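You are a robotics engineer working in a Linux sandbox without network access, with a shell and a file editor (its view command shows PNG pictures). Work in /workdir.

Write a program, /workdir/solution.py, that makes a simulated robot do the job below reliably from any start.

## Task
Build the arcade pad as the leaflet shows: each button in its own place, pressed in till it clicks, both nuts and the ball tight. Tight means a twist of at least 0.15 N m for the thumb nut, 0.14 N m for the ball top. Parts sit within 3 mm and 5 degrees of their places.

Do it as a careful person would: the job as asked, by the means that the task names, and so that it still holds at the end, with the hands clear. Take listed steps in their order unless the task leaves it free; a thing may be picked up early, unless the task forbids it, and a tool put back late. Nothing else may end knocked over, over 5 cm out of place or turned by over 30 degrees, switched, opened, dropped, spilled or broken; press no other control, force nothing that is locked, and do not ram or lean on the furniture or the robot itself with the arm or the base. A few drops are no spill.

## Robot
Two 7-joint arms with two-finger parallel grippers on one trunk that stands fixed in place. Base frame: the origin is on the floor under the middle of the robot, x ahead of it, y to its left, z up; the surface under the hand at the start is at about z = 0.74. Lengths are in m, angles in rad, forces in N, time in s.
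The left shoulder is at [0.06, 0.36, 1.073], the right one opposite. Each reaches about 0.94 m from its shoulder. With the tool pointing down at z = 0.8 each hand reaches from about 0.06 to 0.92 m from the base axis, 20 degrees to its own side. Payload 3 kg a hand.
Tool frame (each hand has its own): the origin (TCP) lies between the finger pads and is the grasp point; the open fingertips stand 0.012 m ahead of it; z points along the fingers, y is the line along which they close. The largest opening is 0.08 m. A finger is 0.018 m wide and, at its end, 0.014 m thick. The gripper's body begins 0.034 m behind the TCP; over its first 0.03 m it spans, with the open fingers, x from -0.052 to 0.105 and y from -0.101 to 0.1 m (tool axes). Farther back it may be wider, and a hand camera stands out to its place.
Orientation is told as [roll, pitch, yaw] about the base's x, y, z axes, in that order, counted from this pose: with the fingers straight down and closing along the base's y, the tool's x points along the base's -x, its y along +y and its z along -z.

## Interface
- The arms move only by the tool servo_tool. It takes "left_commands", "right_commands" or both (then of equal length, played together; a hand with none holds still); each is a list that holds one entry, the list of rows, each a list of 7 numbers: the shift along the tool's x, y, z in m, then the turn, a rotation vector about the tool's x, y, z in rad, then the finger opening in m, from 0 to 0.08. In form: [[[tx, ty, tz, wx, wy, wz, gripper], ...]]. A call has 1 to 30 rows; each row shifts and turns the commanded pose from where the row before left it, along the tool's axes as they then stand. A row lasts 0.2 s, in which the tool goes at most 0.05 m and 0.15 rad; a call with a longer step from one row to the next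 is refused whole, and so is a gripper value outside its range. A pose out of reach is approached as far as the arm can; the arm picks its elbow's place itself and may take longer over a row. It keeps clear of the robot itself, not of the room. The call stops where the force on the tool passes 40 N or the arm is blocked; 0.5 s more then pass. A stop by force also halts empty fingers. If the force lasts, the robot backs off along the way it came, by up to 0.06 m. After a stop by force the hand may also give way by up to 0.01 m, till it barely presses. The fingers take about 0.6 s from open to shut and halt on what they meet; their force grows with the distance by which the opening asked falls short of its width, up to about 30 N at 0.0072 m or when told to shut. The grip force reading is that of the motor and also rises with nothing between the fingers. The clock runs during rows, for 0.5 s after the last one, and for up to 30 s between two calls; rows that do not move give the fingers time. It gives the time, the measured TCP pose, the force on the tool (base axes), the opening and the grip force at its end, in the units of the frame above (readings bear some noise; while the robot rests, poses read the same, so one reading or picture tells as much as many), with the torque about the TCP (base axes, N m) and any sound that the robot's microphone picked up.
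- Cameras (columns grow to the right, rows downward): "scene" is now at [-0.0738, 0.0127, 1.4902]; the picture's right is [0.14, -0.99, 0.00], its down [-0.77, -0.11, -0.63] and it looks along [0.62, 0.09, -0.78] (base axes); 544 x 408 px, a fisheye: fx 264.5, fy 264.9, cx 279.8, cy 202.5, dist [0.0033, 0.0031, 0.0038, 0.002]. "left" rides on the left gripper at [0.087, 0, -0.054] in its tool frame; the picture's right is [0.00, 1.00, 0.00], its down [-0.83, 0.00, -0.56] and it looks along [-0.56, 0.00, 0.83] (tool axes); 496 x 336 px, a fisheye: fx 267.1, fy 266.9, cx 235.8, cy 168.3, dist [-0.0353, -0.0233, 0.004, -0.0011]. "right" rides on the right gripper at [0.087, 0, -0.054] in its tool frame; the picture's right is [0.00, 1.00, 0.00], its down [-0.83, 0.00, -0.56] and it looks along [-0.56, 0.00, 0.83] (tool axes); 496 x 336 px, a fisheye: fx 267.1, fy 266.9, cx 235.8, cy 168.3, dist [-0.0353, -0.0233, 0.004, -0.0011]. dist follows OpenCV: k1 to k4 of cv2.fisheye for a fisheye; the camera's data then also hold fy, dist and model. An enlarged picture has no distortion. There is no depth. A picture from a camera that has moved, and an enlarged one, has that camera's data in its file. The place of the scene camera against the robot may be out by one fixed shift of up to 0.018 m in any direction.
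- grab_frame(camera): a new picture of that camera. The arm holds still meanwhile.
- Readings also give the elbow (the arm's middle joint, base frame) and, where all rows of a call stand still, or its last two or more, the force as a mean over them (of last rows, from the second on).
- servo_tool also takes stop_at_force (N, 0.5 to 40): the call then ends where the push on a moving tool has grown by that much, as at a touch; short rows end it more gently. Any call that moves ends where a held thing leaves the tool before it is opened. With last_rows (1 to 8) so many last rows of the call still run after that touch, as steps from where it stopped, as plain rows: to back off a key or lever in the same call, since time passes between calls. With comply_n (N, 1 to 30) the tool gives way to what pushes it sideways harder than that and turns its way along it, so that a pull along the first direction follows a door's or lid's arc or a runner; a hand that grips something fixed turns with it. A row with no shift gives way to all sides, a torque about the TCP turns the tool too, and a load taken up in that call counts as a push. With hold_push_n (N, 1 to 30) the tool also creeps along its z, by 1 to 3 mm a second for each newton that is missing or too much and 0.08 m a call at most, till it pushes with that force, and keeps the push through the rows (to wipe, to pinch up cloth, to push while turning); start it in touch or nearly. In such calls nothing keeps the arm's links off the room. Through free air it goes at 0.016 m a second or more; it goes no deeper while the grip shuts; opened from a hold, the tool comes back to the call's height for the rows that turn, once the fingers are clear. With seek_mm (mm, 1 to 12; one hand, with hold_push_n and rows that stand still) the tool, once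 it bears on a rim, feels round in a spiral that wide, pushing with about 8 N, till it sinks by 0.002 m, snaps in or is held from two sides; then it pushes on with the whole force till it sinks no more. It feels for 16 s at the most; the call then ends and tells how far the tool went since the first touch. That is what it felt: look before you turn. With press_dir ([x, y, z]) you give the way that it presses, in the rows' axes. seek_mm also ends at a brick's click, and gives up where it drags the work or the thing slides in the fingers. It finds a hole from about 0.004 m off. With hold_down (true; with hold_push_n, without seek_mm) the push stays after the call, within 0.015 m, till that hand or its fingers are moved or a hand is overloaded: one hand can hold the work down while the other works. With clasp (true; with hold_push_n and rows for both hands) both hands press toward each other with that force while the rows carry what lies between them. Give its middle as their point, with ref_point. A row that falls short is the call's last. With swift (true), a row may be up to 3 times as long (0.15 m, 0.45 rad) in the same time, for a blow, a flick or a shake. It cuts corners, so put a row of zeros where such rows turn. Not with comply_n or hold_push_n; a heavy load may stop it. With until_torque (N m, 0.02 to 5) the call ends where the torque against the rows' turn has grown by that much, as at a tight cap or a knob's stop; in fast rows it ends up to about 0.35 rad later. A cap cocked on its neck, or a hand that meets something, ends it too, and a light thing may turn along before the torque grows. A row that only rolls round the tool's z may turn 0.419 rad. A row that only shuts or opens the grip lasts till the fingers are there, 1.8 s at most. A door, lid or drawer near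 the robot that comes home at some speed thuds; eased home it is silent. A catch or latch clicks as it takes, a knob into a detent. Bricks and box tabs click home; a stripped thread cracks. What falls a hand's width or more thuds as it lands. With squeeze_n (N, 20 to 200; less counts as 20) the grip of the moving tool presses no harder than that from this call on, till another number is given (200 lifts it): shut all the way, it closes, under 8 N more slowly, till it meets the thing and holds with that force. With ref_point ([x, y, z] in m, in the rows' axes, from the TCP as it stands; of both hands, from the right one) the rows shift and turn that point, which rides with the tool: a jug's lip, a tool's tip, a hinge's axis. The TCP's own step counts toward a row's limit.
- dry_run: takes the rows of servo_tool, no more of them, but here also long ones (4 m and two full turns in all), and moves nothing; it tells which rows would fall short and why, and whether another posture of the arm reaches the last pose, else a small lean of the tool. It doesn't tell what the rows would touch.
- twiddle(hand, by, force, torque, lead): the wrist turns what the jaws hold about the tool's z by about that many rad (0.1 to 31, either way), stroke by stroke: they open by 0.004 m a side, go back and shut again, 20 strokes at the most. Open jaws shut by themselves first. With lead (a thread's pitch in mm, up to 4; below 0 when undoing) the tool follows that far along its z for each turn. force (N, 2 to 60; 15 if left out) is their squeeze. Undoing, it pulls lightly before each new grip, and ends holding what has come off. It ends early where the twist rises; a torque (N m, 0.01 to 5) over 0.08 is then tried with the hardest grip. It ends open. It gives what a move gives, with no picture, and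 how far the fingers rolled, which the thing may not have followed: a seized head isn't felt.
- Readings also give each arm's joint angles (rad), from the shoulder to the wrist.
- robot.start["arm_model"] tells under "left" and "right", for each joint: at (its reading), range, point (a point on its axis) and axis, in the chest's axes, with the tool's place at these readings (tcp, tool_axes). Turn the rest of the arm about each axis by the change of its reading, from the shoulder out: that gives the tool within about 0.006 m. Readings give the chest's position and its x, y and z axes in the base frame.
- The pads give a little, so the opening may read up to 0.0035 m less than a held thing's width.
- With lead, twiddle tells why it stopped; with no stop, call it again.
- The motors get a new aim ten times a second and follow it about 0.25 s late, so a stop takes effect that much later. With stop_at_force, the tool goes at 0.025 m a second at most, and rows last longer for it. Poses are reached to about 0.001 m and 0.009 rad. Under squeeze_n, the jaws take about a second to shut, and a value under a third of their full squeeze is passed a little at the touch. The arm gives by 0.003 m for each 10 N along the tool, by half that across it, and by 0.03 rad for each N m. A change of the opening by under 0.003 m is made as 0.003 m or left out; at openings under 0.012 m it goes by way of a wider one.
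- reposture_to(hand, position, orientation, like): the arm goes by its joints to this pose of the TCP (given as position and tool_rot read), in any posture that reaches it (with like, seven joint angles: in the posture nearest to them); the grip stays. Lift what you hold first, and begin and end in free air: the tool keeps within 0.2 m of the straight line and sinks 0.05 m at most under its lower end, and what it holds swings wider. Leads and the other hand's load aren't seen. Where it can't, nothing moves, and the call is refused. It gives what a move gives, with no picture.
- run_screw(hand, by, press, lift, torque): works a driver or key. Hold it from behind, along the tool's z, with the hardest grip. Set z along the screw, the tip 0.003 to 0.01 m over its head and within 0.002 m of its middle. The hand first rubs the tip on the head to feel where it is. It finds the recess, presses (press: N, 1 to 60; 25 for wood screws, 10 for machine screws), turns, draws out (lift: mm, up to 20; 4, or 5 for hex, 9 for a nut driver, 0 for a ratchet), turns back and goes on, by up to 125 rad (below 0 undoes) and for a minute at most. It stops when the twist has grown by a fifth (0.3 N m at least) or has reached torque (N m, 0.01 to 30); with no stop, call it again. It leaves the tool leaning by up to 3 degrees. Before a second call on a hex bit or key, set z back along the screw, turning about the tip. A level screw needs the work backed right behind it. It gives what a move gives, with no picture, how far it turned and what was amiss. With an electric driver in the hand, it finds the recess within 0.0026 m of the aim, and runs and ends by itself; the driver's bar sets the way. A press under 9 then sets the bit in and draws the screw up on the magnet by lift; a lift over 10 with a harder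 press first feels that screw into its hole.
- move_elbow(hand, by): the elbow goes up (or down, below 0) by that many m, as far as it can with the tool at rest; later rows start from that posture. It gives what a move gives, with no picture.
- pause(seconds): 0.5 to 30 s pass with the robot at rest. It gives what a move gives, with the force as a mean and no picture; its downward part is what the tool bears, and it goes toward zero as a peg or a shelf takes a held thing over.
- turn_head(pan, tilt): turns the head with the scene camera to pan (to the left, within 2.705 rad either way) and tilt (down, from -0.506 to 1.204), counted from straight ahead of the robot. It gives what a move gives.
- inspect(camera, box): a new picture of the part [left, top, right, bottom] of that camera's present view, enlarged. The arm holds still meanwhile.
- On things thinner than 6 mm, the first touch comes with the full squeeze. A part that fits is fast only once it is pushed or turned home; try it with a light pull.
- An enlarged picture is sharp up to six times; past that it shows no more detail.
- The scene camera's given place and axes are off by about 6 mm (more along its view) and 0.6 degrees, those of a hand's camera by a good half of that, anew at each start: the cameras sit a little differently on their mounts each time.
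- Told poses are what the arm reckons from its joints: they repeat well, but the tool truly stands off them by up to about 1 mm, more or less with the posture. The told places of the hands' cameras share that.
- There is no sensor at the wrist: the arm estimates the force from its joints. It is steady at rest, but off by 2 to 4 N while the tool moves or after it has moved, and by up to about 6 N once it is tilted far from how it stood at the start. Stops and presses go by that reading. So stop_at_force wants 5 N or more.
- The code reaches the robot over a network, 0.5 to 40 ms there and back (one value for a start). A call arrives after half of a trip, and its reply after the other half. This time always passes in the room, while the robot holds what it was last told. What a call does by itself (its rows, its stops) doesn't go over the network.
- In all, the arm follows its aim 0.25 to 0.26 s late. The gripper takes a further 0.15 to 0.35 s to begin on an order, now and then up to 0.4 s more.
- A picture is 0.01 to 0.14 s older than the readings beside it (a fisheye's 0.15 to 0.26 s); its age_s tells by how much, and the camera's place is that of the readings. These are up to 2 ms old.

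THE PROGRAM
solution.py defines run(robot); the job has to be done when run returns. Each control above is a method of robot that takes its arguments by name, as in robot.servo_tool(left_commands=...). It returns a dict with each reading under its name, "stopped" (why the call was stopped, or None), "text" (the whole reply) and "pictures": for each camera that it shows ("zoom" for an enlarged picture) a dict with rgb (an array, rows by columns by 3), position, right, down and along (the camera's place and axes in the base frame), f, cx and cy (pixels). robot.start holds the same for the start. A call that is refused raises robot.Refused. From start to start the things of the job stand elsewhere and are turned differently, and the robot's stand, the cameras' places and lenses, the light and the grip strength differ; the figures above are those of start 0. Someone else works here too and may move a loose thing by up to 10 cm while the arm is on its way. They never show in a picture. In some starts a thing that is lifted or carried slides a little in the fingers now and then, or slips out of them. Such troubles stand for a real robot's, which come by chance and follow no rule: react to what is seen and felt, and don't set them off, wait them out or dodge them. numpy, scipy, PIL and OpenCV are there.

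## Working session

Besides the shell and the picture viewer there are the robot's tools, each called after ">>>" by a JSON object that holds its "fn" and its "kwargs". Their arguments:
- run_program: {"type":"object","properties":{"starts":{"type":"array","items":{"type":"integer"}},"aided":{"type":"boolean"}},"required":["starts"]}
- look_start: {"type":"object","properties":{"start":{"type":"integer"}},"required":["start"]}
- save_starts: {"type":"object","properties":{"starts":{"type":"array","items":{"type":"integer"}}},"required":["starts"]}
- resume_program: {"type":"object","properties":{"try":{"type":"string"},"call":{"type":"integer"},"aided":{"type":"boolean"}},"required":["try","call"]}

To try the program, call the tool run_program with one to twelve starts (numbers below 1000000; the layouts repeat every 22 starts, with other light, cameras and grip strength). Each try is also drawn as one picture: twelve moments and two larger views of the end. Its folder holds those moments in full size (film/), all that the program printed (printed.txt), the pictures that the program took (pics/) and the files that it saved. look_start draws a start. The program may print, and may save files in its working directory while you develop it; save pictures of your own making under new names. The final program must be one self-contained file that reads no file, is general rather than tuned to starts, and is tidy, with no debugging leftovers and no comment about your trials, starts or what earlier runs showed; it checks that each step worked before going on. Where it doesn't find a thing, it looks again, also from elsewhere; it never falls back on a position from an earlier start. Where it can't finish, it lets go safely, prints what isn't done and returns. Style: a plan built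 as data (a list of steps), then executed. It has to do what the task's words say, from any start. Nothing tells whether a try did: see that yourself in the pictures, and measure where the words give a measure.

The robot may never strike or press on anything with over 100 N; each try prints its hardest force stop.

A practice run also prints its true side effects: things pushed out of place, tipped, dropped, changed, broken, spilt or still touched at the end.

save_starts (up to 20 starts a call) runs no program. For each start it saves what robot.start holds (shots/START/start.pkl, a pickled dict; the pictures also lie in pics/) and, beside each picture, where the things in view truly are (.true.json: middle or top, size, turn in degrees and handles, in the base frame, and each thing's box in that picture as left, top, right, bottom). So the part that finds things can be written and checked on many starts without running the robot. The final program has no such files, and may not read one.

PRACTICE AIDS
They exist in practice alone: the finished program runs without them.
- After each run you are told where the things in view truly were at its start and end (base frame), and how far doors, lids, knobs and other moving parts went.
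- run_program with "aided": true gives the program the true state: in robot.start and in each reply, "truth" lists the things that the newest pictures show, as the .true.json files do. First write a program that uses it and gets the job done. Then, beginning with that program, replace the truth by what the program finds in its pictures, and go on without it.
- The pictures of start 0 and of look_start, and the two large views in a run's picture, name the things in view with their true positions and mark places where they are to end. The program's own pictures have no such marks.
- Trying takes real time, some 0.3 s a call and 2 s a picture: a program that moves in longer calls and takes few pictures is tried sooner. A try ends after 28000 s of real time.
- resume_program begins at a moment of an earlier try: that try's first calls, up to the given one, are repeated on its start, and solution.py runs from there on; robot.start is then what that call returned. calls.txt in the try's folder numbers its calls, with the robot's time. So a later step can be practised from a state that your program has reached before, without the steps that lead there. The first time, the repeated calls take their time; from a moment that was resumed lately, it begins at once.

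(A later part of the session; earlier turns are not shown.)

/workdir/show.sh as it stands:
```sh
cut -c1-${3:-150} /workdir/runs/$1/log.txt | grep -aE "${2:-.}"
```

```bash
cd /workdir && cat src/b_shapes.py src/c_view.py
```

```text
# ---------------------------------------------------------------- shapes
# Shapes are given in mm. Their edges are rows of point, tangent, weight and sign; a sign of 1
# means that the edge is brighter on its right-hand side as seen from above.

def edge_rows(points, tangents, weight=1.0, sign=0.0):
    count = len(points)
    return np.column_stack([points, np.broadcast_to(tangents, points.shape),
                            np.broadcast_to(weight, count), np.full(count, sign)])


def line(start, end, spacing=2.0, weight=1.0, sign=0.0):
    start, end = np.array(start, float), np.array(end, float)
    count = max(1, round(norm(end - start) / spacing))
    points = start + (end - start) * ((np.arange(count) + 0.5) / count)[:, None]
    return edge_rows(points * MM, unit(end - start), weight, sign)


def circle(x, y, z, radius, spacing=1.5, weight=1.0, sign=0.0):
    angles = np.linspace(0, 2 * np.pi, max(16, round(2 * np.pi * radius / spacing)), endpoint=False)
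    cos, sin = np.cos(angles), np.sin(angles)
    points = np.column_stack([x + radius * cos, y + radius * sin, z + 0 * cos])
    return edge_rows(points * MM, np.column_stack([-sin, cos, 0 * cos]), weight, sign)


def rectangle(x, y, z, half_x, half_y, **style):
    corners = [(x + a * half_x, y + b * half_y, z) for a, b in ((1, -1), (1, 1), (-1, 1), (-1, -1))]
    return np.vstack([line(corners[i - 1], corners[i], **style) for i in range(4)])


def outside_by(gaps):
    """Signed distance from a body, given the distances beyond its bounds in square directions."""
    return norm(np.maximum(gaps, 0)) + np.minimum(gaps.max(-1), 0)


class Drawing:
    """Edges that lie on an upper face."""

    def __init__(self, *edges):
        self.rows = np.vstack(edges)

    def edges(self, eye):
        return self.rows

    def hides(self, points, eye):
        return np.zeros(len(points), bool)

    def distance(self, points):
        return np.ones(points.shape[:-1])


class Block:
    """A box that hides what lies behind it and that the hands keep clear of."""

    def __init__(self, low, high):
        self.low, self.high = np.array(low) * MM, np.array(high) * MM

    def edges(self, eye):
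        return np.zeros((0, 8))

    def hides(self, points, eye):
        ray = eye - points + 1e-9
        low, high = (self.low - points) / ray, (self.high - points) / ray
        return np.maximum(low, high).min(1).clip(None, 1) > np.minimum(low, high).max(1).clip(0) + 0.003

    def distance(self, points):
        return outside_by(np.maximum(self.low - points, points - self.high))

    def skin(self, spacing):
        """Points spread over the faces."""
        ticks = [np.linspace(a, b, int((b - a) / spacing) + 2) for a, b in zip(self.low, self.high)]
        points = np.array(list(product(*ticks)))
        return points[self.distance(points) > -1e-6]


class Rounded:
    """A small body that hides what lies shortly behind it."""

    MARCH = np.r_[np.arange(0.8, 12, 0.8), np.arange(12, 90, 2.0)] * MM

    def hides(self, points, eye):
        hidden = self.distance(points) < self.MARCH[-1]
        near = points[hidden]
        hidden[hidden] = self.contains(near[:, None] + unit(eye - near)[:, None] * self.MARCH[:, None]).any(1)
        return hidden


class Turned(Rounded):
    """A body of revolution; its profile of (radius, height) runs from the foot round the outside."""

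    GRID = 0.1 * MM

    def __init__(self, profile, creases=(), at=(0, 0)):
        self.profile = np.array(profile, float) * MM
        self.creases = creases
        self.at = np.array([*at, 0.0]) * MM
        self.size = self.profile.max(0)
        self.shoulders = np.array([corner for corner in self.profile if not (self.profile > corner - 1e-9).all(1).sum() > 1])
        section = np.vstack([self.profile, self.profile[:1]]) / self.GRID + (0, 4)
        mask = np.zeros((int(section[:, 1].max()) + 5, int(section[:, 0].max()) + 5), np.uint8)
        cv2.fillPoly(mask, [np.round(section).astype(np.int32)], 1)
        self.mask = cv2.erode(mask, np.ones((5, 5), np.uint8)).astype(bool)

    def contains(self, points):
        local = points - self.at
        column = np.minimum(norm(local[..., :2]) / self.GRID, self.mask.shape[1] - 1)
        row = np.clip(local[..., 2] / self.GRID + 4, 0, self.mask.shape[0] - 1)
        return self.mask[row.astype(int), column.astype(int)]

    def distance(self, points):
        local = points - self.at
        section = np.stack([norm(local[..., :2]), local[..., 2]], axis=-1)
        return np.maximum(outside_by(section[..., None, :] - self.shoulders).min(-1), -local[..., 2])

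    def edges(self, eye):
        eye = eye - self.at
        reach, bearing = max(norm(eye[:2]), 1e-6), np.arctan2(eye[1], eye[0])
        radius, height = self.profile.T
        out, up = np.diff(height), -np.diff(radius)
        offset = up * (eye[2] - height[:-1]) - out * radius[:-1]
        spacing = np.clip(self.size[0] / MM / 11, 0.6, 1.4)
        rows = []
        for i in range(1, len(radius) - 1):
            ring = circle(0, 0, height[i] / MM, radius[i] / MM, spacing)
            toward = unit(ring[:, :2]) @ eye[:2]
            below, above = (out[k] * toward + offset[k] > 0 for k in (i - 1, i))
            rows.append(ring[below != above])
            if i in self.creases:
                rows.append(ring[below & above] * (1, 1, 1, 1, 1, 1, 0.4, 1))
        for i in np.flatnonzero(np.abs(offset) < np.abs(out) * reach):
            if np.hypot(out[i], up[i]) < 0.7 * spacing * MM:
                continue
            for side in (-1, 1):
                angle = bearing + side * np.arccos(-offset[i] / (out[i] * reach))
                ends = [(r * np.cos(angle), r * np.sin(angle), z) for r, z in self.profile[i:i + 2] / MM]
                rows.append(line(*ends, spacing))
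        rows = np.vstack(rows)
        rows[:, :3] += self.at
        return rows


class Ball(Rounded):
    def __init__(self, radius, height):
        self.radius, self.centre = radius * MM, UP * height * MM

    def contains(self, points):
        return self.distance(points) < -0.3 * MM

    def distance(self, points):
        return norm(points - self.centre) - self.radius

    def edges(self, eye):
        distance = norm(eye - self.centre)
        ahead = (eye - self.centre) / distance
        across = unit(np.cross(ahead, (0.3, 0.9, 0.1)))
        axes = np.column_stack([across, np.cross(ahead, across), ahead])
        near = self.radius ** 2 / distance
        rows = circle(0, 0, near / MM, np.sqrt(self.radius ** 2 - near ** 2) / MM, 1.0)
        rows[:, :3] = rows[:, :3] @ axes.T + self.centre
        rows[:, 3:6] = rows[:, 3:6] @ axes.T
        return rows


class Shape:
    def __init__(self, *pieces):
        self.pieces = pieces

    def hides(self, points, eye):
        return np.any([piece.hides(points, eye) for piece in self.pieces], axis=0)

    def distance(self, points):
        return np.min([piece.distance(points) for piece in self.pieces], axis=0)

    def edges(self, eye):
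        return np.vstack([piece.edges(eye) for piece in self.pieces])


# ---------------------------------------------------------------- pictures

def told_frame(picture):
    axes = np.column_stack([picture["right"], picture["down"], picture["along"]])
    return pose(picture["position"], Rotation.from_matrix(axes).as_matrix())


def sample(image, pixels):
    """The image's values at an array of pixel places."""
    flat = np.clip(pixels, -9, 9999).astype(np.float32).reshape(-1, 2)
    padded = np.resize(flat, (len(flat) // 1000 + 1, 1000, 2))
    values = cv2.remap(image, padded, None, cv2.INTER_LINEAR)
    return values.reshape(-1, *image.shape[2:])[:len(flat)].reshape(*pixels.shape[:-1], *image.shape[2:])


def edge_field(image, valid=None):
    """Doubled-angle direction of the colour gradient, of length near 1 at any clear edge."""
    gx, gy = (cv2.Scharr(image, cv2.CV_32F, *order) / 32 for order in ((1, 0), (0, 1)))
    vectors = np.dstack([(gx * gx - gy * gy).sum(2), 2 * (gx * gy).sum(2)])
    strength = norm(vectors)
    if valid is None:
        valid = np.ones(strength.shape, bool)
    floor = 5 * np.median(strength[valid]) + 0.002
    return (vectors * (valid / (strength + floor))[..., None]).astype(np.float32)


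class Lens:
    """A camera's projection and its frame (right, down, along) in the base frame."""

    def __init__(self, picture, frame):
        self.frame, self.eye = frame, frame[:3, 3]
        self.focal = np.array([picture["f"], picture.get("fy", picture["f"])])
        self.centre = np.array([picture["cx"], picture["cy"]])
        self.bend = picture.get("dist")
        self.size = np.array(picture["rgb"].shape[1::-1])

    def project(self, points):
        local = (points - self.eye) @ self.frame[:3, :3]
        if self.bend is None:
            return self.centre + self.focal * local[..., :2] / np.maximum(local[..., 2:], 1e-4)
        angle = np.arctan2(norm(local[..., :2]), local[..., 2])
        bent = angle * np.polyval([*self.bend[::-1], 1], np.minimum(angle, 1.3) ** 2)
        return self.centre + self.focal * unit(local[..., :2]) * bent[..., None]

    def shows(self, pixels, margin=3):
        inside = ((pixels > margin) & (pixels < self.size - 1 - margin)).all(-1)
        return inside if self.bend is None else inside & (norm(pixels - self.centre) < 0.45 * self.size[0])


class View(Lens):
    """A picture, with the (shape, pose) pairs that are known to stand in the way."""

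    def __init__(self, picture, frame, screens=()):
        super().__init__(picture, frame)
        self.rgb = picture["rgb"]
        self.screens = list(screens)
        self.image = cv2.GaussianBlur(np.sqrt(self.rgb.astype(np.float32) + 8), (0, 0), 0.9)

    @cached_property
    def grain(self):
        return np.median(norm(np.diff(self.image[::4], axis=1)))

    @cached_property
    def field(self):
        return edge_field(self.image)

    def pixel_size(self, point):
        return norm(self.project(point + self.frame[:3, 0] * MM) - self.project(point)) ** -1 * MM

    def sees(self, points, screens=()):
        seen = self.shows(self.project(points))
        for shape, frame in [*self.screens, *screens]:
            back = inverse(frame)
            seen[seen] = ~shape.hides(carry(back, points[seen]), carry(back, self.eye))
        return seen

    def edges(self, shape, frame, screens=()):
        """The shape's edges that this picture can show, in the shape's own frame."""
        rows = shape.edges(carry(inverse(frame), self.eye))
        return rows[self.sees(carry(frame, rows[:, :3]), [(shape, frame), *screens])]

    def trace(self, rows, frame):
        """Pixel places and unit normals of edge rows."""
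        pixels = self.project(carry(frame, rows[:, :3]))
        along = unit(self.project(carry(frame, rows[:, :3] + rows[:, 3:6] * 1e-4)) - pixels)
        return pixels, np.column_stack([-along[:, 1], along[:, 0]])

    def find_edges(self, rows, frame, reach):
        """For each row the nearest clear edge within reach (pixels): places, normals, found."""
        pixels, normals = self.trace(rows, frame)
        steps = span(reach + 1.5, 0.5)
        along = normals[:, ::-1] * (1, -1)
        profile = np.mean([sample(self.image, (pixels + along * side)[:, None] + normals[:, None] * steps[:, None])
                           for side in (-1.5, 0, 1.5)], axis=0)
        change = profile[:, 2:] - profile[:, :-2]
        sign = rows[:, 7:8]
        slope = np.where(sign == 0, norm(change), np.maximum(0, change.sum(2) * sign / np.sqrt(3)))
        before, middle, after, steps = slope[:, :-2], slope[:, 1:-1], slope[:, 2:], steps[2:-2]
        floor = 1.8 * self.grain + 0.02
        peak = (middle > before) & (middle >= after) & (middle > floor)
        merit = peak * np.sqrt(middle) * np.exp(-(steps / reach) ** 2)
        best = np.arange(len(rows)), merit.argmax(1)
        curve = np.minimum(before[best] - 2 * middle[best] + after[best], -1e-6)
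        offset = steps[best[1]] + 0.25 * (before[best] - after[best]) / curve * peak[best]
        return pixels + normals * offset[:, None], normals, peak[best] & self.shows(pixels, reach + 3)

    def agreement(self, rows, frames, blur):
        """How well the rows lie on edges of the picture, for each of several similar poses."""
        softened = cv2.GaussianBlur(self.field, (0, 0), blur) * max(1.0, 0.6 * blur)
        normals = self.trace(rows, frames[len(frames) // 2])[1]
        wanted = np.column_stack([normals[:, 0] ** 2 - normals[:, 1] ** 2, 2 * normals.prod(1)]) * rows[:, 6:7]
        points = np.einsum("fij,nj->fni", frames[:, :3, :3], rows[:, :3]) + frames[:, None, :3, 3]
        return np.einsum("fnk,nk->f", sample(softened, self.project(points)), wanted) / rows[:, 6].sum()

    @cached_property
    def grey(self):
        """The colour of the light, taken from the bright and nearly colourless part of the picture."""
        pixels = self.rgb[::6, ::6].reshape(-1, 3) + 1.0
        pixels = pixels[pixels.min(1) >= np.percentile(pixels.min(1), 50)]
        return np.percentile(pixels, 30, axis=0)

    def colour(self, points):
        """Hue (degrees), saturation and brightness against the table, leaving out glare."""
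        rgb = (sample(self.rgb, self.project(points)) + 1.0) / self.grey
        rgb = rgb[np.argsort(-rgb.min(1) / rgb.max(1))[len(rgb) // 2:]]
        return cv2.cvtColor(np.median(rgb, axis=0).astype(np.float32)[None, None], cv2.COLOR_RGB2HSV)[0, 0]


@dataclass
class Fit:
    frame: np.ndarray
    support: float = 0.0
    count: int = 0


def search(view, shape, frame, steps, grain, screens=()):
    """The best of the poses that these steps, about `grain` apart, lead to."""
    rows = view.edges(shape, frame, screens)
    if len(rows) < 10:
        return frame
    steps = np.asarray(steps)
    frames = np.tile(frame, (len(steps), 1, 1))
    frames[:, :3, 3] += steps[:, :3]
    if steps.shape[1] > 3:
        frames[:, :3, :3] = Rotation.from_rotvec(steps[:, 3:]).as_matrix() @ frame[:3, :3]
    rows = rows[::len(rows) // 300 + 1]
    return frames[view.agreement(rows, frames, max(0.7, 0.5 * grain / view.pixel_size(frame[:3, 3]))).argmax()]


def plane_steps(limit, grain):
    return [(x, y, 0) for x, y in product(span(limit, grain), repeat=2)]


def fit(views, shape, frame, slack, reaches=(1.5, 0.8, 0.4), screens=(), expected=None):
    """Moves a pose till the shape's edges lie on those of the pictures.

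    slack holds the spread that is allowed round the expected pose (three shifts in m and three
    turns in rad, base axes); reaches are the distances (mm) within which edges are sought.
    """
    expected = frame if expected is None else expected
    stiffness = 1 / np.maximum(slack, 1e-6) ** 2
    support = total = count = 0
    for reach in reaches:
        found = []
        for view in views:
            rows = view.edges(shape, frame, screens)
            if len(rows) >= 10:
                size = view.pixel_size(carry(frame, rows[:, :3].mean(0)))
                window = max(2.0, reach * MM / size)
                found.append((view, rows, window, max(0.3, 0.1 * MM / size), *view.find_edges(rows, frame, window)))
        for _ in range(3):
            matrix, vector = np.diag(stiffness), stiffness * difference(expected, frame)
            support = total = count = 0
            for view, rows, window, noise, places, normals, seen in found:
                points = carry(frame, rows[:, :3])
                pixels = view.project(points)
                miss = ((places - pixels) * normals).sum(1)
                shifts = np.column_stack([((view.project(points + axis * 1e-5) - pixels) * normals).sum(1) / 1e-5
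                                          for axis in np.eye(3)])
                slopes = np.hstack([shifts, np.cross(points - frame[:3, 3], shifts)])
                weight = seen * rows[:, 6] / (1 + (miss / (0.3 * window)) ** 2) ** 2
                weight *= 40 / max(rows[:, 6].sum(), 40) / noise ** 2
                matrix += slopes.T @ (slopes * weight[:, None])
                vector += slopes.T @ (weight * miss)
                support += rows[seen & (np.abs(miss) < 3 * noise), 6].sum()
                total += rows[:, 6].sum()
                count += len(rows)
            frame = nudged(frame, np.linalg.solve(matrix, vector))
    return Fit(frame, support / max(total, 1e-9), count)


class Plan:
    """What a view shows of a level plane round a point, as a map of edges seen from above."""

    def __init__(self, view, middle, radius, grain, screens=()):
        self.grain = grain
        self.grid = np.dstack(np.meshgrid(*(at + span(radius, grain) for at in middle[:2]), middle[2]))
        coarse = self.grid[::3, ::3]
        valid = norm(coarse - view.eye) < 0.5
        valid[valid] = view.sees(coarse[valid], screens)
        valid = np.kron(valid, np.ones((3, 3), np.uint8))[:len(self.grid), :len(self.grid)]
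        left, top, width, depth = cv2.boundingRect(valid)
        self.grid, self.valid = (layer[top:top + depth, left:left + width] for layer in (self.grid, valid > 0))
        if self.valid.any():
            self.field = edge_field(sample(view.image, view.project(self.grid)), self.valid)

    def scan(self, rows, yaws, count):
        """Seeks a flat outline; gives the best places as (score, pose) pairs."""
        if not self.valid.any():
            return []
        half = int(norm(rows[:, :2]).max() / self.grain) + 2
        best, best_yaw = np.full(self.valid.shape, -1.0), np.zeros(self.valid.shape)
        for yaw in yaws:
            cells = np.round(rows[:, :2] @ turn(z=yaw)[:2, :2].T / self.grain).astype(int) + half
            doubled = 2 * (np.arctan2(rows[:, 4], rows[:, 3]) + yaw)
            score = 0
            for channel, values in enumerate((-np.cos(doubled), -np.sin(doubled))):
                kernel = np.zeros((2 * half + 1,) * 2, np.float32)
                np.add.at(kernel, (cells[:, 1], cells[:, 0]), values * rows[:, 6] / rows[:, 6].sum())
                score = score + cv2.filter2D(self.field[..., channel], -1, kernel, borderType=cv2.BORDER_CONSTANT)
            best_yaw[score > best] = yaw
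            best = np.maximum(best, score)
        places = []
        for _ in range(count):
            cell = np.unravel_index(best.argmax(), best.shape)
            places.append((best[cell], upright(*self.grid[cell] - UP * rows[0, 2], best_yaw[cell])))
            cv2.circle(best, (int(cell[1]), int(cell[0])), half // 2 + 3, -1.0, -1)
        return places
```

>>> {"fn": "run_program", "kwargs": {"starts": [10,1,3,5,6,7]}}

```text
start 10: the program ran to its end; ended at 779 s after 369 calls; force stops 0; side effects: none; picture: runs/020_start10/film.png
truly, at the start (base frame, m): lever unit middle [0.525, 0.417, 0.774], turned -60.0 degrees; lever plate middle [0.675, 0.381, 0.756], turned -93.0 degrees; shaft sleeve middle [0.823, 0.348, 0.759], turned 169.0 degrees; dust washer middle [0.692, 0.493, 0.761], turned -104.0 degrees; thumb nut middle [0.604, 0.636, 0.748], turned 97.0 degrees; thumb nut middle [0.553, 0.601, 0.748], turned 155.0 degrees; ball top middle [0.489, 0.673, 0.756], turned -55.0 degrees; large red pushbutton middle [0.529, -0.146, 0.755], turned 175.0 degrees; large red pushbutton middle [0.514, 0.28, 0.755], turned 82.0 degrees; large yellow pushbutton middle [0.745, -0.193, 0.755], turned 4.0 degrees; large yellow pushbutton middle [0.81, 0.14, 0.755], turned -98.0 degrees; large green pushbutton middle [0.737, -0.091, 0.755], turned -53.0 degrees; large green pushbutton middle [0.633, -0.095, 0.755], turned 75.0 degrees; large blue pushbutton middle [0.566, -0.297, 0.755], turned 36.0 degrees; large blue pushbutton middle [0.518, 0.08, 0.755], turned 24.0 degrees; small white pushbutton middle [0.804, -0.278, 0.755], turned -21.0 degrees
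truly, at the end (base frame, m): lever unit middle [0.665, 0.265, 0.806], turned -90.0 degrees; lever plate middle [0.688, 0.428, 0.742], turned -94.0 degrees; shaft sleeve middle [0.823, 0.348, 0.759], turned 169.0 degrees; dust washer middle [0.692, 0.495, 0.761], turned -103.0 degrees; thumb nut middle [0.604, 0.636, 0.748], turned 97.0 degrees; thumb nut middle [0.553, 0.601, 0.748], turned 155.0 degrees; ball top middle [0.489, 0.673, 0.756], turned -55.0 degrees; large red pushbutton middle [0.529, -0.146, 0.755], turned 175.0 degrees; large red pushbutton middle [0.514, 0.28, 0.755], turned 82.0 degrees; large yellow pushbutton middle [0.745, -0.193, 0.755], turned 4.0 degrees; large yellow pushbutton middle [0.81, 0.14, 0.755], turned -98.0 degrees; large green pushbutton middle [0.737, -0.091, 0.755], turned -53.0 degrees; large green pushbutton middle [0.633, -0.095, 0.755], turned 75.0 degrees; large blue pushbutton middle [0.566, -0.297, 0.755], turned 36.0 degrees; large blue pushbutton middle [0.518, 0.08, 0.755], turned 24.0 degrees; small white pushbutton middle [0.804, -0.278, 0.755], turned -21.0 degrees
Stopped, as no hand can bring the lever plate to its place. Not done: lever plate, thumb nut, thumb nut, small white button, small white button, small orange button, large red button, large red button, large yellow button, large yellow button, large green button, large green button, large blue button, large blue button, shaft sleeve, dust washer, ball top

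start 1: the program ran to its end; ended at 1589 s after 568 calls; force stops 0; side effects: none; picture: runs/020_start1/film.png
truly, at the start (base frame, m): lever unit middle [0.52, 0.28, 0.774], turned 33.0 degrees; lever plate middle [0.732, 0.275, 0.756], turned -77.0 degrees; shaft sleeve middle [0.531, 0.43, 0.759], turned 10.0 degrees; dust washer middle [0.721, 0.373, 0.761], turned -89.0 degrees; thumb nut middle [0.488, 0.109, 0.748], turned -141.0 degrees; thumb nut middle [0.805, 0.161, 0.748], turned 77.0 degrees; ball top middle [0.549, 0.375, 0.756], turned -8.0 degrees; large red pushbutton middle [0.632, -0.211, 0.755], turned 129.0 degrees; large red pushbutton middle [0.511, -0.322, 0.755], turned 52.0 degrees; large yellow pushbutton middle [0.871, -0.175, 0.755], turned -136.0 degrees; large yellow pushbutton middle [0.677, -0.282, 0.755], turned -140.0 degrees; large green pushbutton middle [0.765, -0.424, 0.755], turned 127.0 degrees; large green pushbutton middle [0.934, -0.259, 0.755], turned 88.0 degrees; large blue pushbutton middle [0.809, 0.005, 0.755], turned -12.0 degrees; large blue pushbutton middle [0.532, -0.244, 0.755], turned -22.0 degrees; small white pushbutton middle [0.681, -0.369, 0.755], turned -139.0 degrees
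truly, at the end (base frame, m): lever unit middle [0.662, 0.116, 0.806], turned 2.0 degrees; lever plate middle [0.663, 0.116, 0.794], turned -89.0 degrees; shaft sleeve middle [0.662, 0.116, 0.811], turned 22.0 degrees; dust washer middle [0.662, 0.116, 0.798], turned -113.0 degrees; thumb nut middle [0.709, 0.117, 0.805], turned -17.0 degrees; thumb nut middle [0.615, 0.116, 0.805], turned 56.0 degrees; ball top middle [0.662, 0.116, 0.848], turned -30.0 degrees; large red pushbutton middle [0.672, 0.016, 0.787], turned 85.0 degrees; large red pushbutton middle [0.63, 0.016, 0.787], turned 77.0 degrees; large yellow pushbutton middle [0.684, -0.023, 0.787], turned 179.0 degrees; large yellow pushbutton middle [0.642, -0.024, 0.787], turned -57.0 degrees; large green pushbutton middle [0.643, -0.064, 0.787], turned -143.0 degrees; large green pushbutton middle [0.685, -0.063, 0.787], turned 17.0 degrees; large blue pushbutton middle [0.679, -0.104, 0.787], turned -180.0 degrees; large blue pushbutton middle [0.637, -0.104, 0.787], turned 49.0 degrees; small white pushbutton middle [0.732, -0.023, 0.787], turned -114.0 degrees
The arcade pad is built.

start 3: the program ran to its end; ended at 1816 s after 643 calls; force stops 0; side effects: none; picture: runs/020_start3/film.png
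truly, at the start (base frame, m): lever unit middle [0.551, 0.148, 0.774], turned 179.0 degrees; lever plate middle [0.679, 0.336, 0.756], turned -80.0 degrees; shaft sleeve middle [0.839, 0.278, 0.759], turned -14.0 degrees; dust washer middle [0.813, 0.48, 0.761], turned -69.0 degrees; thumb nut middle [0.567, 0.423, 0.748], turned -113.0 degrees; thumb nut middle [0.601, 0.535, 0.748], turned -142.0 degrees; ball top middle [0.642, 0.426, 0.756], turned 91.0 degrees; large red pushbutton middle [0.785, -0.346, 0.755], turned -40.0 degrees; large red pushbutton middle [0.706, -0.213, 0.755], turned 80.0 degrees; large yellow pushbutton middle [0.935, -0.258, 0.755], turned -180.0 degrees; large yellow pushbutton middle [0.806, -0.189, 0.755], turned -26.0 degrees; large green pushbutton middle [0.648, -0.194, 0.755], turned -119.0 degrees; large green pushbutton middle [0.547, -0.206, 0.755], turned 102.0 degrees; large blue pushbutton middle [0.621, -0.283, 0.755], turned 83.0 degrees; large blue pushbutton middle [0.554, 0.064, 0.755], turned 55.0 degrees; small white pushbutton middle [0.519, -0.044, 0.755], turned 98.0 degrees
truly, at the end (base frame, m): lever unit middle [0.713, 0.215, 0.806], turned -179.0 degrees; lever plate middle [0.714, 0.216, 0.794], turned -90.0 degrees; shaft sleeve middle [0.714, 0.215, 0.811], turned -35.0 degrees; dust washer middle [0.714, 0.215, 0.798], turned -91.0 degrees; thumb nut middle [0.666, 0.215, 0.805], turned -136.0 degrees; thumb nut middle [0.76, 0.215, 0.805], turned 172.0 degrees; ball top middle [0.713, 0.215, 0.848], turned 72.0 degrees; large red pushbutton middle [0.722, 0.115, 0.787], turned -19.0 degrees; large red pushbutton middle [0.68, 0.115, 0.787], turned 105.0 degrees; large yellow pushbutton middle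 [0.734, 0.075, 0.787], turned 30.0 degrees; large yellow pushbutton middle [0.692, 0.075, 0.787], turned 39.0 degrees; large green pushbutton middle [0.693, 0.035, 0.787], turned -55.0 degrees; large green pushbutton middle [0.735, 0.035, 0.787], turned 111.0 degrees; large blue pushbutton middle [0.687, -0.005, 0.787], turned 148.0 degrees; large blue pushbutton middle [0.729, -0.005, 0.787], turned 86.0 degrees; small white pushbutton middle [0.782, 0.076, 0.787], turned 66.0 degrees
The arcade pad is built.

start 5: the program ran to its end; ended at 1639 s after 617 calls; force stops 0; side effects: none; picture: runs/020_start5/film.png
truly, at the start (base frame, m): lever unit middle [0.542, 0.285, 0.774], turned -20.0 degrees; lever plate middle [0.711, 0.257, 0.756], turned -68.0 degrees; shaft sleeve middle [0.56, 0.383, 0.759], turned 138.0 degrees; dust washer middle [0.686, 0.368, 0.761], turned -90.0 degrees; thumb nut middle [0.502, 0.386, 0.748], turned 176.0 degrees; thumb nut middle [0.766, 0.475, 0.748], turned -126.0 degrees; ball top middle [0.891, 0.328, 0.756], turned 151.0 degrees; large red pushbutton middle [0.842, -0.013, 0.755], turned -22.0 degrees; large red pushbutton middle [0.733, -0.313, 0.755], turned -102.0 degrees; large yellow pushbutton middle [0.512, -0.069, 0.755], turned -113.0 degrees; large yellow pushbutton middle [0.71, -0.223, 0.755], turned -36.0 degrees; large green pushbutton middle [0.844, -0.341, 0.755], turned 141.0 degrees; large green pushbutton middle [0.484, 0.047, 0.755], turned -50.0 degrees; large blue pushbutton middle [0.565, -0.341, 0.755], turned 171.0 degrees; large blue pushbutton middle [0.53, -0.194, 0.755], turned -53.0 degrees; small white pushbutton middle [0.65, -0.363, 0.755], turned 85.0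 degrees
truly, at the end (base frame, m): lever unit middle [0.663, 0.115, 0.806], turned 2.0 degrees; lever plate middle [0.664, 0.115, 0.794], turned -90.0 degrees; shaft sleeve middle [0.664, 0.115, 0.811], turned 115.0 degrees; dust washer middle [0.663, 0.115, 0.798], turned -113.0 degrees; thumb nut middle [0.71, 0.116, 0.805], turned 150.0 degrees; thumb nut middle [0.616, 0.115, 0.805], turned -154.0 degrees; ball top middle [0.663, 0.115, 0.848], turned 137.0 degrees; large red pushbutton middle [0.672, 0.015, 0.787], turned -72.0 degrees; large red pushbutton middle [0.63, 0.015, 0.787], turned -73.0 degrees; large yellow pushbutton middle [0.642, -0.025, 0.787], turned -27.0 degrees; large yellow pushbutton middle [0.684, -0.024, 0.787], turned -141.0 degrees; large green pushbutton middle [0.684, -0.064, 0.787], turned 89.0 degrees; large green pushbutton middle [0.642, -0.065, 0.787], turned -126.0 degrees; large blue pushbutton middle [0.637, -0.105, 0.787], turned -123.0 degrees; large blue pushbutton middle [0.679, -0.105, 0.787], turned -33.0 degrees; small white pushbutton middle [0.732, -0.024, 0.787], turned 112.0 degrees
The arcade pad is built.

start 6: the program ran to its end; ended at 1410 s after 545 calls; force stops 0; side effects: none; picture: runs/020_start6/film.png
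truly, at the start (base frame, m): lever unit middle [0.804, 0.248, 0.774], turned 123.0 degrees; lever plate middle [0.682, 0.252, 0.756], turned -70.0 degrees; shaft sleeve middle [0.547, 0.31, 0.759], turned 87.0 degrees; dust washer middle [0.655, 0.382, 0.761], turned -93.0 degrees; thumb nut middle [0.544, 0.254, 0.748], turned 32.0 degrees; thumb nut middle [0.479, 0.321, 0.748], turned -177.0 degrees; ball top middle [0.828, 0.345, 0.756], turned 40.0 degrees; large red pushbutton middle [0.513, -0.119, 0.755], turned -13.0 degrees; large red pushbutton middle [0.534, -0.175, 0.755], turned -175.0 degrees; large yellow pushbutton middle [0.527, -0.011, 0.755], turned 56.0 degrees; large yellow pushbutton middle [0.511, -0.33, 0.755], turned -78.0 degrees; large green pushbutton middle [0.624, -0.277, 0.755], turned 154.0 degrees; large green pushbutton middle [0.679, -0.2, 0.755], turned 146.0 degrees; large blue pushbutton middle [0.874, -0.346, 0.755], turned 157.0 degrees; large blue pushbutton middle [0.78, -0.337, 0.755], turned 104.0 degrees; small white pushbutton middle [0.541, -0.449, 0.755], turned 136.0 degrees
truly, at the end (base frame, m): lever unit middle [0.663, 0.115, 0.806], turned 92.0 degrees; lever plate middle [0.664, 0.115, 0.794], turned -89.0 degrees; shaft sleeve middle [0.664, 0.115, 0.811], turned 72.0 degrees; dust washer middle [0.663, 0.116, 0.798], turned -117.0 degrees; thumb nut middle [0.616, 0.115, 0.805], turned 59.0 degrees; thumb nut middle [0.71, 0.116, 0.805], turned 164.0 degrees; ball top middle [0.663, 0.115, 0.848], turned 27.0 degrees; large red pushbutton middle [0.672, 0.016, 0.787], turned -9.0 degrees; large red pushbutton middle [0.63, 0.015, 0.787], turned 137.0 degrees; large yellow pushbutton middle [0.684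, -0.024, 0.787], turned 19.0 degrees; large yellow pushbutton middle [0.642, -0.025, 0.787], turned 9.0 degrees; large green pushbutton middle [0.643, -0.065, 0.787], turned -128.0 degrees; large green pushbutton middle [0.685, -0.064, 0.787], turned 7.0 degrees; large blue pushbutton middle [0.679, -0.104, 0.787], turned -169.0 degrees; large blue pushbutton middle [0.637, -0.105, 0.787], turned 170.0 degrees; small white pushbutton middle [0.733, -0.064, 0.787], turned -130.0 degrees
The arcade pad is built.

start 7: the program ran to its end; ended at 1699 s after 594 calls; force stops 1, the hardest at 40 N; side effects: none; picture: runs/020_start7/film.png
truly, at the start (base frame, m): lever unit middle [0.534, 0.37, 0.774], turned -41.0 degrees; lever plate middle [0.617, 0.212, 0.756], turned -86.0 degrees; shaft sleeve middle [0.497, 0.039, 0.759], turned 99.0 degrees; dust washer middle [0.733, 0.354, 0.761], turned -100.0 degrees; thumb nut middle [0.671, 0.482, 0.748], turned -108.0 degrees; thumb nut middle [0.602, 0.357, 0.748], turned 150.0 degrees; ball top middle [0.72, 0.175, 0.756], turned -70.0 degrees; large red pushbutton middle [0.816, -0.287, 0.755], turned -39.0 degrees; large red pushbutton middle [0.522, -0.288, 0.755], turned -94.0 degrees; large yellow pushbutton middle [0.894, -0.187, 0.755], turned 19.0 degrees; large yellow pushbutton middle [0.66, -0.286, 0.755], turned 51.0 degrees; large green pushbutton middle [0.758, -0.254, 0.755], turned 88.0 degrees; large green pushbutton middle [0.748, -0.413, 0.755], turned -159.0 degrees; large blue pushbutton middle [0.584, -0.286, 0.755], turned -175.0 degrees; large blue pushbutton middle [0.671, -0.382, 0.755], turned -116.0 degrees; small white pushbutton middle [0.513, -0.222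, 0.755], turned 123.0 degrees
truly, at the end (base frame, m): lever unit middle [0.662, 0.066, 0.806], turned -89.0 degrees; lever plate middle [0.663, 0.066, 0.794], turned -89.0 degrees; shaft sleeve middle [0.663, 0.066, 0.811], turned 84.0 degrees; dust washer middle [0.663, 0.066, 0.798], turned -126.0 degrees; thumb nut middle [0.615, 0.066, 0.805], turned -160.0 degrees; thumb nut middle [0.709, 0.067, 0.805], turned 133.0 degrees; ball top middle [0.662, 0.066, 0.848], turned 18.0 degrees; large red pushbutton middle [0.671, -0.034, 0.787], turned -10.0 degrees; large red pushbutton middle [0.629, -0.034, 0.787], turned -74.0 degrees; large yellow pushbutton middle [0.684, -0.074, 0.787], turned -28.0 degrees; large yellow pushbutton middle [0.642, -0.074, 0.787], turned 80.0 degrees; large green pushbutton middle [0.684, -0.114, 0.787], turned 88.0 degrees; large green pushbutton middle [0.642, -0.114, 0.787], turned -72.0 degrees; large blue pushbutton middle [0.679, -0.154, 0.787], turned -166.0 degrees; large blue pushbutton middle [0.637, -0.154, 0.787], turned -31.0 degrees; small white pushbutton middle [0.732, -0.113, 0.787], turned 155.0 degrees
The arcade pad is built.
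```

```bash
cd /workdir; cut -c1-170 runs/020_start10/log.txt | sed -n '16,70p'; for s in 1 3 5 6 7; do echo == $s; sh show.sh 020_start$s 'TROUBLE|short|slid|found again|missing|in \([-0-9]*\.|in \(0, [-1]|!!.*(40|thud|left the|leav)' 210; done
```

```text
[182s #27]    short left [ 1.3  -1.4   4.2  -2.    0.11 -0.  ] [-0.349, 0.681, 0.295, 1.936, -0.358, 0.571, -1.438] []
[185s #28]    slid [ 2.27  8.29  0.67 -0.    0.   -7.68] [ 0.49  8.99 -0.  ]
[202s #28]    short left [0.3  0.2  3.5  0.13 2.   0.  ] [-0.365, 0.686, 0.3, 1.925, -0.354, 0.576, -1.466] []
[206s #29]    slid [ 0.52  9.95  0.23 -0.    0.    1.78] [ 0.56  8.98 -0.  ]
[206s #29] lever plate left effort 2.91 lean 0.0 from [0.68 0.4 ] 
[212s #30]    pick [-0.58 -0.41 -0.16  0.    0.   -0.68] 0.92
[220s #30]    grip 55.4 [ 0.06 -0.24  0.47 -4.99  0.31 -3.09]
[222s #30]    !! left None stopped in row 6 (left hand): the held thing left the tool; the commanded pose is now the measured one
[222s #30] TROUBLE the left hand stopped in row 6 (left hand): the held thing left the tool; the commanded pose is now the measured one
[236s #32] found again lever plate [686.01 425.35 752.86] [0.68 0.4  0.82]
[257s #33]    slid [-0.25 -2.53 -0.17 -0.   -0.    2.48] [ 0.73  8.97 -0.  ]
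[278s #34]    slid [-4.44 -0.91 -0.15 -0.    0.    3.46] [ 0.7   8.97 -0.  ]
[295s #35]    slid [-0.27  0.13 -0.15 -0.    0.   -0.33] [ 0.67  8.97 -0.  ]
[312s #36]    slid [-0.36 -0.22 -0.02 -0.    0.   -1.07] [ 0.68  8.97 -0.  ]
[329s #37]    slid [-0.12  0.1  -0.03 -0.    0.    1.42] [ 0.69  8.97 -0.  ]
[346s #38]    slid [-0.04 -0.   -0.08 -0.   -0.    0.87] [ 0.67  8.97 -0.  ]
[346s #38] TROUBLE no hand can bring the lever plate to its place
[368s #39]    slid [ 0.32 -0.18 -0.09 -0.    0.   -0.99] [ 0.66  8.98 -0.  ]
[385s #40]    slid [ 0.01  0.01  0.09 -0.   -0.    0.62] [ 0.67  8.97 -0.  ]
[402s #41]    slid [-0.09  0.07 -0.04 -0.    0.   -0.59] [ 0.67  8.98 -0.  ]
[419s #42]    slid [-0.13 -0.08  0.12  0.    0.    0.27] [ 0.67  8.97 -0.  ]
[436s #43]    slid [0.29 0.08 0.06 0.   0.   0.55] [ 0.67  8.97 -0.  ]
[452s #44]    slid [-0.02  0.03 -0.1   0.    0.   -1.07] [ 0.67  8.98 -0.  ]
[452s #44] TROUBLE no hand can bring the lever plate to its place
[475s #45]    slid [-0.39 -0.12 -0.01 -0.   -0.    1.44] [ 0.68  8.97 -0.  ]
[492s #46]    slid [11.44 -0.45 -0.06 -0.   -0.   -1.04] [ 0.66  8.98 -0.  ]
[508s #47]    slid [-10.32   0.72  -0.04   0.     0.    -1.32] [ 0.67  8.97 -0.  ]
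[525s #48]    slid [-0.6  -0.12 -0.06 -0.    0.    0.28] [ 0.68  8.97 -0.  ]
[542s #49]    slid [-0.14  0.14  0.04 -0.   -0.    0.9 ] [ 0.68  8.97 -0.  ]
[559s #50]    slid [-0.1  -0.07  0.1   0.    0.    0.82] [ 0.67  8.97 -0.  ]
[559s #50] TROUBLE no hand can bring the lever plate to its place
[581s #51]    slid [ 0.01 -0.07 -0.02  0.    0.   -1.61] [ 0.67  8.98 -0.  ]
[598s #52]    slid [-0.1  -0.05  0.03 -0.    0.    0.85] [ 0.68  8.97 -0.  ]
[615s #53]    slid [ 0.02 -0.02 -0.08 -0.   -0.    0.64] [ 0.67  8.97 -0.  ]
[632s #54]    slid [ 0.2   0.1  -0.03 -0.    0.   -0.68] [ 0.67  8.98 -0.  ]
[650s #55]    slid [-0.1  -0.04  0.1  -0.   -0.    1.85] [ 0.67  8.97 -0.  ]
[667s #56]    slid [-0.22 -0.09 -0.09 -0.    0.   -1.48] [ 0.66  8.98 -0.  ]
[667s #56] TROUBLE no hand can bring the lever plate to its place
[690s #57]    slid [ 0.11  0.04 -0.09 -0.   -0.    0.73] [ 0.67  8.98 -0.  ]
[707s #58]    slid [ 0.    0.07 -0.07 -0.   -0.   -0.19] [ 0.66  8.98 -0.  ]
[723s #59]    slid [ 0.47  0.16 -0.   -0.    0.   -1.17] [ 0.67  8.98 -0.  ]
[740s #60]    slid [-0.38 -0.11 -0.05 -0.    0.   -0.2 ] [ 0.68  8.97 -0.  ]
[757s #61]    slid [ 0.06  0.09  0.11  0.    0.   -0.26] [ 0.68  8.97 -0.  ]
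[774s #62]    slid [ 0.01  0.13  0.11 -0.   -0.   -0.23] [ 0.68  8.97 -0.  ]
[774s #62] TROUBLE no hand can bring the lever plate to its place
== 1
[186s #29]    slid? [ 0.15  0.32 -0.87 -0.9   9.95 -1.12] 0.95
[770s #87]    slid? [ -0.32   0.81  -0.32  -6.38 -15.44  -0.07] 0.97
[1082s #131]    short right [-1.37 -2.45  1.73  2.74  4.18 -0.96] [1.108, 0.452, -0.251, 2.126, -0.949, 0.752, -0.902] []
[1083s #132]    slid? [  -3.68    0.81    0.33  -15.7  -154.99   -9.54] 0.82
[1131s #134]    slid? [ -1.2    0.38   0.28   1.43 -13.7    0.12] 0.93
== 3
[180s #27]    short left [ 1.7 -2.7  4.6  0.   0.   0. ] [-0.188, 0.668, 0.211, 1.936, -0.246, 0.56, -1.22] []
[184s #28]    slid [-0.43  7.2   0.18 -0.   -0.   -9.64] [-1.51  8.87 -0.  ]
[788s #64] TROUBLE the small white button has been moved
[799s #64]    short left [-3.3  -1.4   2.6   4.99 -7.01  2.98] [0.255, -0.408, -0.634, 2.47, -0.276, 1.033, -0.195] []
[813s #66] found again small white button [512.42  52.9  738.74] [ 0.52 -0.05  0.74]
[850s #68]    slid? [ -0.84   0.15   0.13   1.48 -15.24  -0.04] 0.91
[897s #75]    short right [ 1.3  -0.19  3.06  2.75 -6.98  3.23] [0.368, 1.087, -0.133, 1.161, -0.051, 0.478, 0.367] []
[914s #77]    slid? [ -1.27   0.21   1.09  -0.47 -24.37   0.21] 0.94
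[1004s #88]    slid? [ -1.18   0.17   0.7   -1.63 -19.13   0.16] 0.9
[1077s #104]    short right [-2.12 -0.02 -2.3   1.94  1.04 -3.09] [0.031, 0.771, -0.016, 1.632, 0.016, 0.538, -0.012] []
[1093s #105]    short right [-1.26  0.02 -3.   -6.43 -2.37  3.6 ] [0.602, 1.058, 0.045, 1.054, -0.117, 0.84, 0.339] []
[1094s #106]    slid? [ -1.46   0.08   0.87   4.15 -24.95  -0.74] 0.9
[1097s #108]    slid? [ -1.16   0.     0.5    0.75 -16.29  -0.06] 0.94
[1103s #110]    slid? [ -1.34   0.05   0.48   0.61 -21.38  -0.04] 0.97
[1107s #111]    in (1.2, 0) 18.79 [ 0.7 -1.5  0.7] 
[1113s #113]    in (-1.2, 0) 13.91 [-0.2 -1.5  0. ] 
[1250s #128]    slid? [ 0.99  0.05  0.95  2.12 -7.96  1.4 ] 0.96
[1401s #148]    slid? [ -0.45   0.17  -0.47  -1.64 -14.94  -0.03] 0.9
[1467s #162]    in (1.2, 0) 12.79 [-1.5 -2.   0.9] 
[1510s #168]    slid? [ -1.34   0.04   0.13   3.04 -19.93  -0.02] 0.98
== 5
[166s #25]    short left [ 0.7 -0.4  3.1  0.   0.   0. ] [0.202, 0.59, 0.199, 1.813, -0.162, 0.754, 0.225] []
[683s #70]    !! right None stopped in row 6 (right hand): the held thing left the tool; the commanded pose is now the measured one
[683s #70] TROUBLE the right hand stopped in row 6 (right hand): the held thing left the tool; the commanded pose is now the measured one
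[697s #72] found again small white button [ 482.68 -301.92  740.1 ] [ 0.48 -0.33  0.82]
[773s #83]    slid? [ -0.55   0.09  -0.23  -1.44 -24.36   0.53] 0.97
[803s #85]    slid? [ -0.61   0.09  -0.12  -1.12 -23.58  -0.09] 0.92
[806s #87]    slid? [ -0.54   0.04  -0.21  -1.85 -23.53  -0.08] 0.93
[952s #105]    slid? [-0.7   0.03  0.05 -0.19 -9.89 -0.01] 0.92
[1052s #123]    slid? [ -0.25   0.11  -0.07  -0.01 -13.4    0.05] 0.79
[1107s #132]    slid? [-0.47 -0.08  0.71  5.98 -4.16  0.04] 0.91
[1168s #139]    short right [ 2.25 -3.13  0.72  0.05 -2.   -6.74] [0.152, 1.108, -0.227, 0.972, 0.23, 1.086, -0.091] []
[1185s #141]    slid? [ -0.61  -0.02  -0.4    2.22 -16.37  -0.04] 0.91
[1231s #150]    slid? [ -0.35   0.08  -0.29   0.35 -21.66  -0.04] 0.95
== 6
[703s #76]    slid? [ -0.45   0.63  -0.67   4.03 -16.15   0.08] 0.91
[1035s #139]    slid? [-0.22  0.46 -0.24  2.91 -7.24  0.04] 0.92
[1103s #148]    slid? [ -1.54   0.28   0.34   7.11 -16.96  -1.53] 0.88
[1106s #150]    slid? [ -0.77  -0.13   0.05   3.2  -19.68  -0.57] 0.89
== 7
[170s #25]    short left [ 1.  -0.3  2.9  0.   0.   0. ] [0.36, 0.639, 0.106, 1.714, -0.089, 0.791, -0.271] []
[852s #64]    short left [ 0.   -1.2   3.    5.    2.   -1.99] [-0.291, -0.346, -0.119, 2.492, -0.042, 0.993, -0.379] []
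[916s #75]    slid? [ -0.33   0.55   0.26   8.69 -19.3    0.09] 0.89
[918s #77]    slid? [ -0.86  -0.06   0.19   2.28 -16.82   0.07] 0.89
[1060s #107]    in (1.2, 0) 13.72 [-0.7 -2.  -1.1] 
[1203s #124]    slid? [ 0.19  0.71 -0.04  2.06 -9.03 -0.04] 0.85
[1216s #129]    in (1.2, 0) 13.34 [-0.5 -0.8  0. ] 
[1318s #149]    !! right snap stopped in row 12 (right hand): the force on the tool passed its limit at 40 N (the readings are from after the stop); the commanded pose is now the measured one
```

View /workdir/runs/020_start10/film.png

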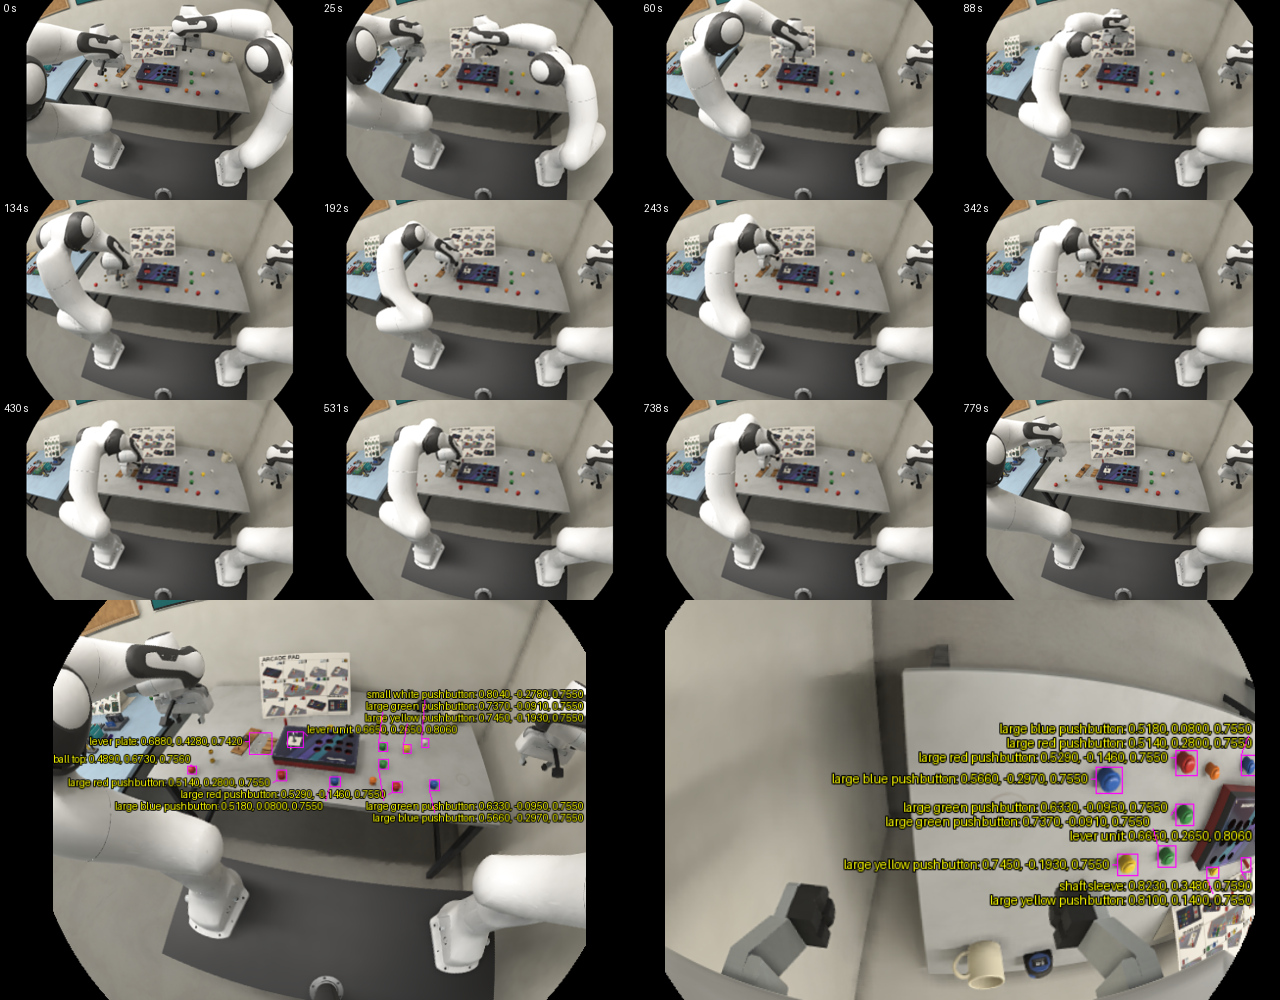

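```bash
cd /workdir && cat pics.py; grep -a -B3 -A3 "left the tool" runs/01*/log.txt runs/01*/printed.txt 2>/dev/null | cut -c1-200 | head -40; python3 pics.py 020_start10 30 31 32 33
```

```text
import sys,glob,cv2,numpy as np
run=sys.argv[1]; F=sorted(glob.glob(f'/workdir/runs/{run}/pics/*zoom.png'),key=lambda f:int(f.split('/')[-1].split('_')[0]))
ims=[cv2.resize(cv2.imread(F[int(n)-1]),(400,400))[::-1,::-1] for n in sys.argv[2:]]; c=min(4,len(ims)); ims+=[ims[0]*0]*(-len(ims)%c)
cv2.imwrite('/workdir/m.png',np.vstack([np.hstack(ims[i:i+c]) for i in range(0,len(ims),c)]))
runs/016_start10/printed.txt-[555s #51] thumb nut left effort 1.17 lean 0.0 from [0.49 0.51] 
runs/016_start10/printed.txt-[558s #52]    pick [ 0.61  0.28 -0.03 -0.    0.   -0.  ] 0.72
runs/016_start10/printed.txt-[565s #52]    grip 19.6 [-0.33 -0.73  0.3  -2.15 -2.9   2.74]
runs/016_start10/printed.txt:[570s #52]    !! left None stopped in row 8 (left hand): the held thing left the tool; the commanded pose is now the measured one
runs/016_start10/printed.txt:[570s #52] TROUBLE the left hand stopped in row 8 (left hand): the held thing left the tool; the commanded pose is now the measured one
runs/016_start10/printed.txt-[582s #54] found again thumb nut [542.44 407.69 739.85] [0.56 0.37 0.85]
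runs/016_start10/printed.txt-[582s #54] thumb nut left effort 1.2 lean 0.0 from [0.54 0.41] 
runs/016_start10/printed.txt-[588s #55]    pick [ 0.08  0.71  0.21  0.    0.   -0.  ] 0.8
```

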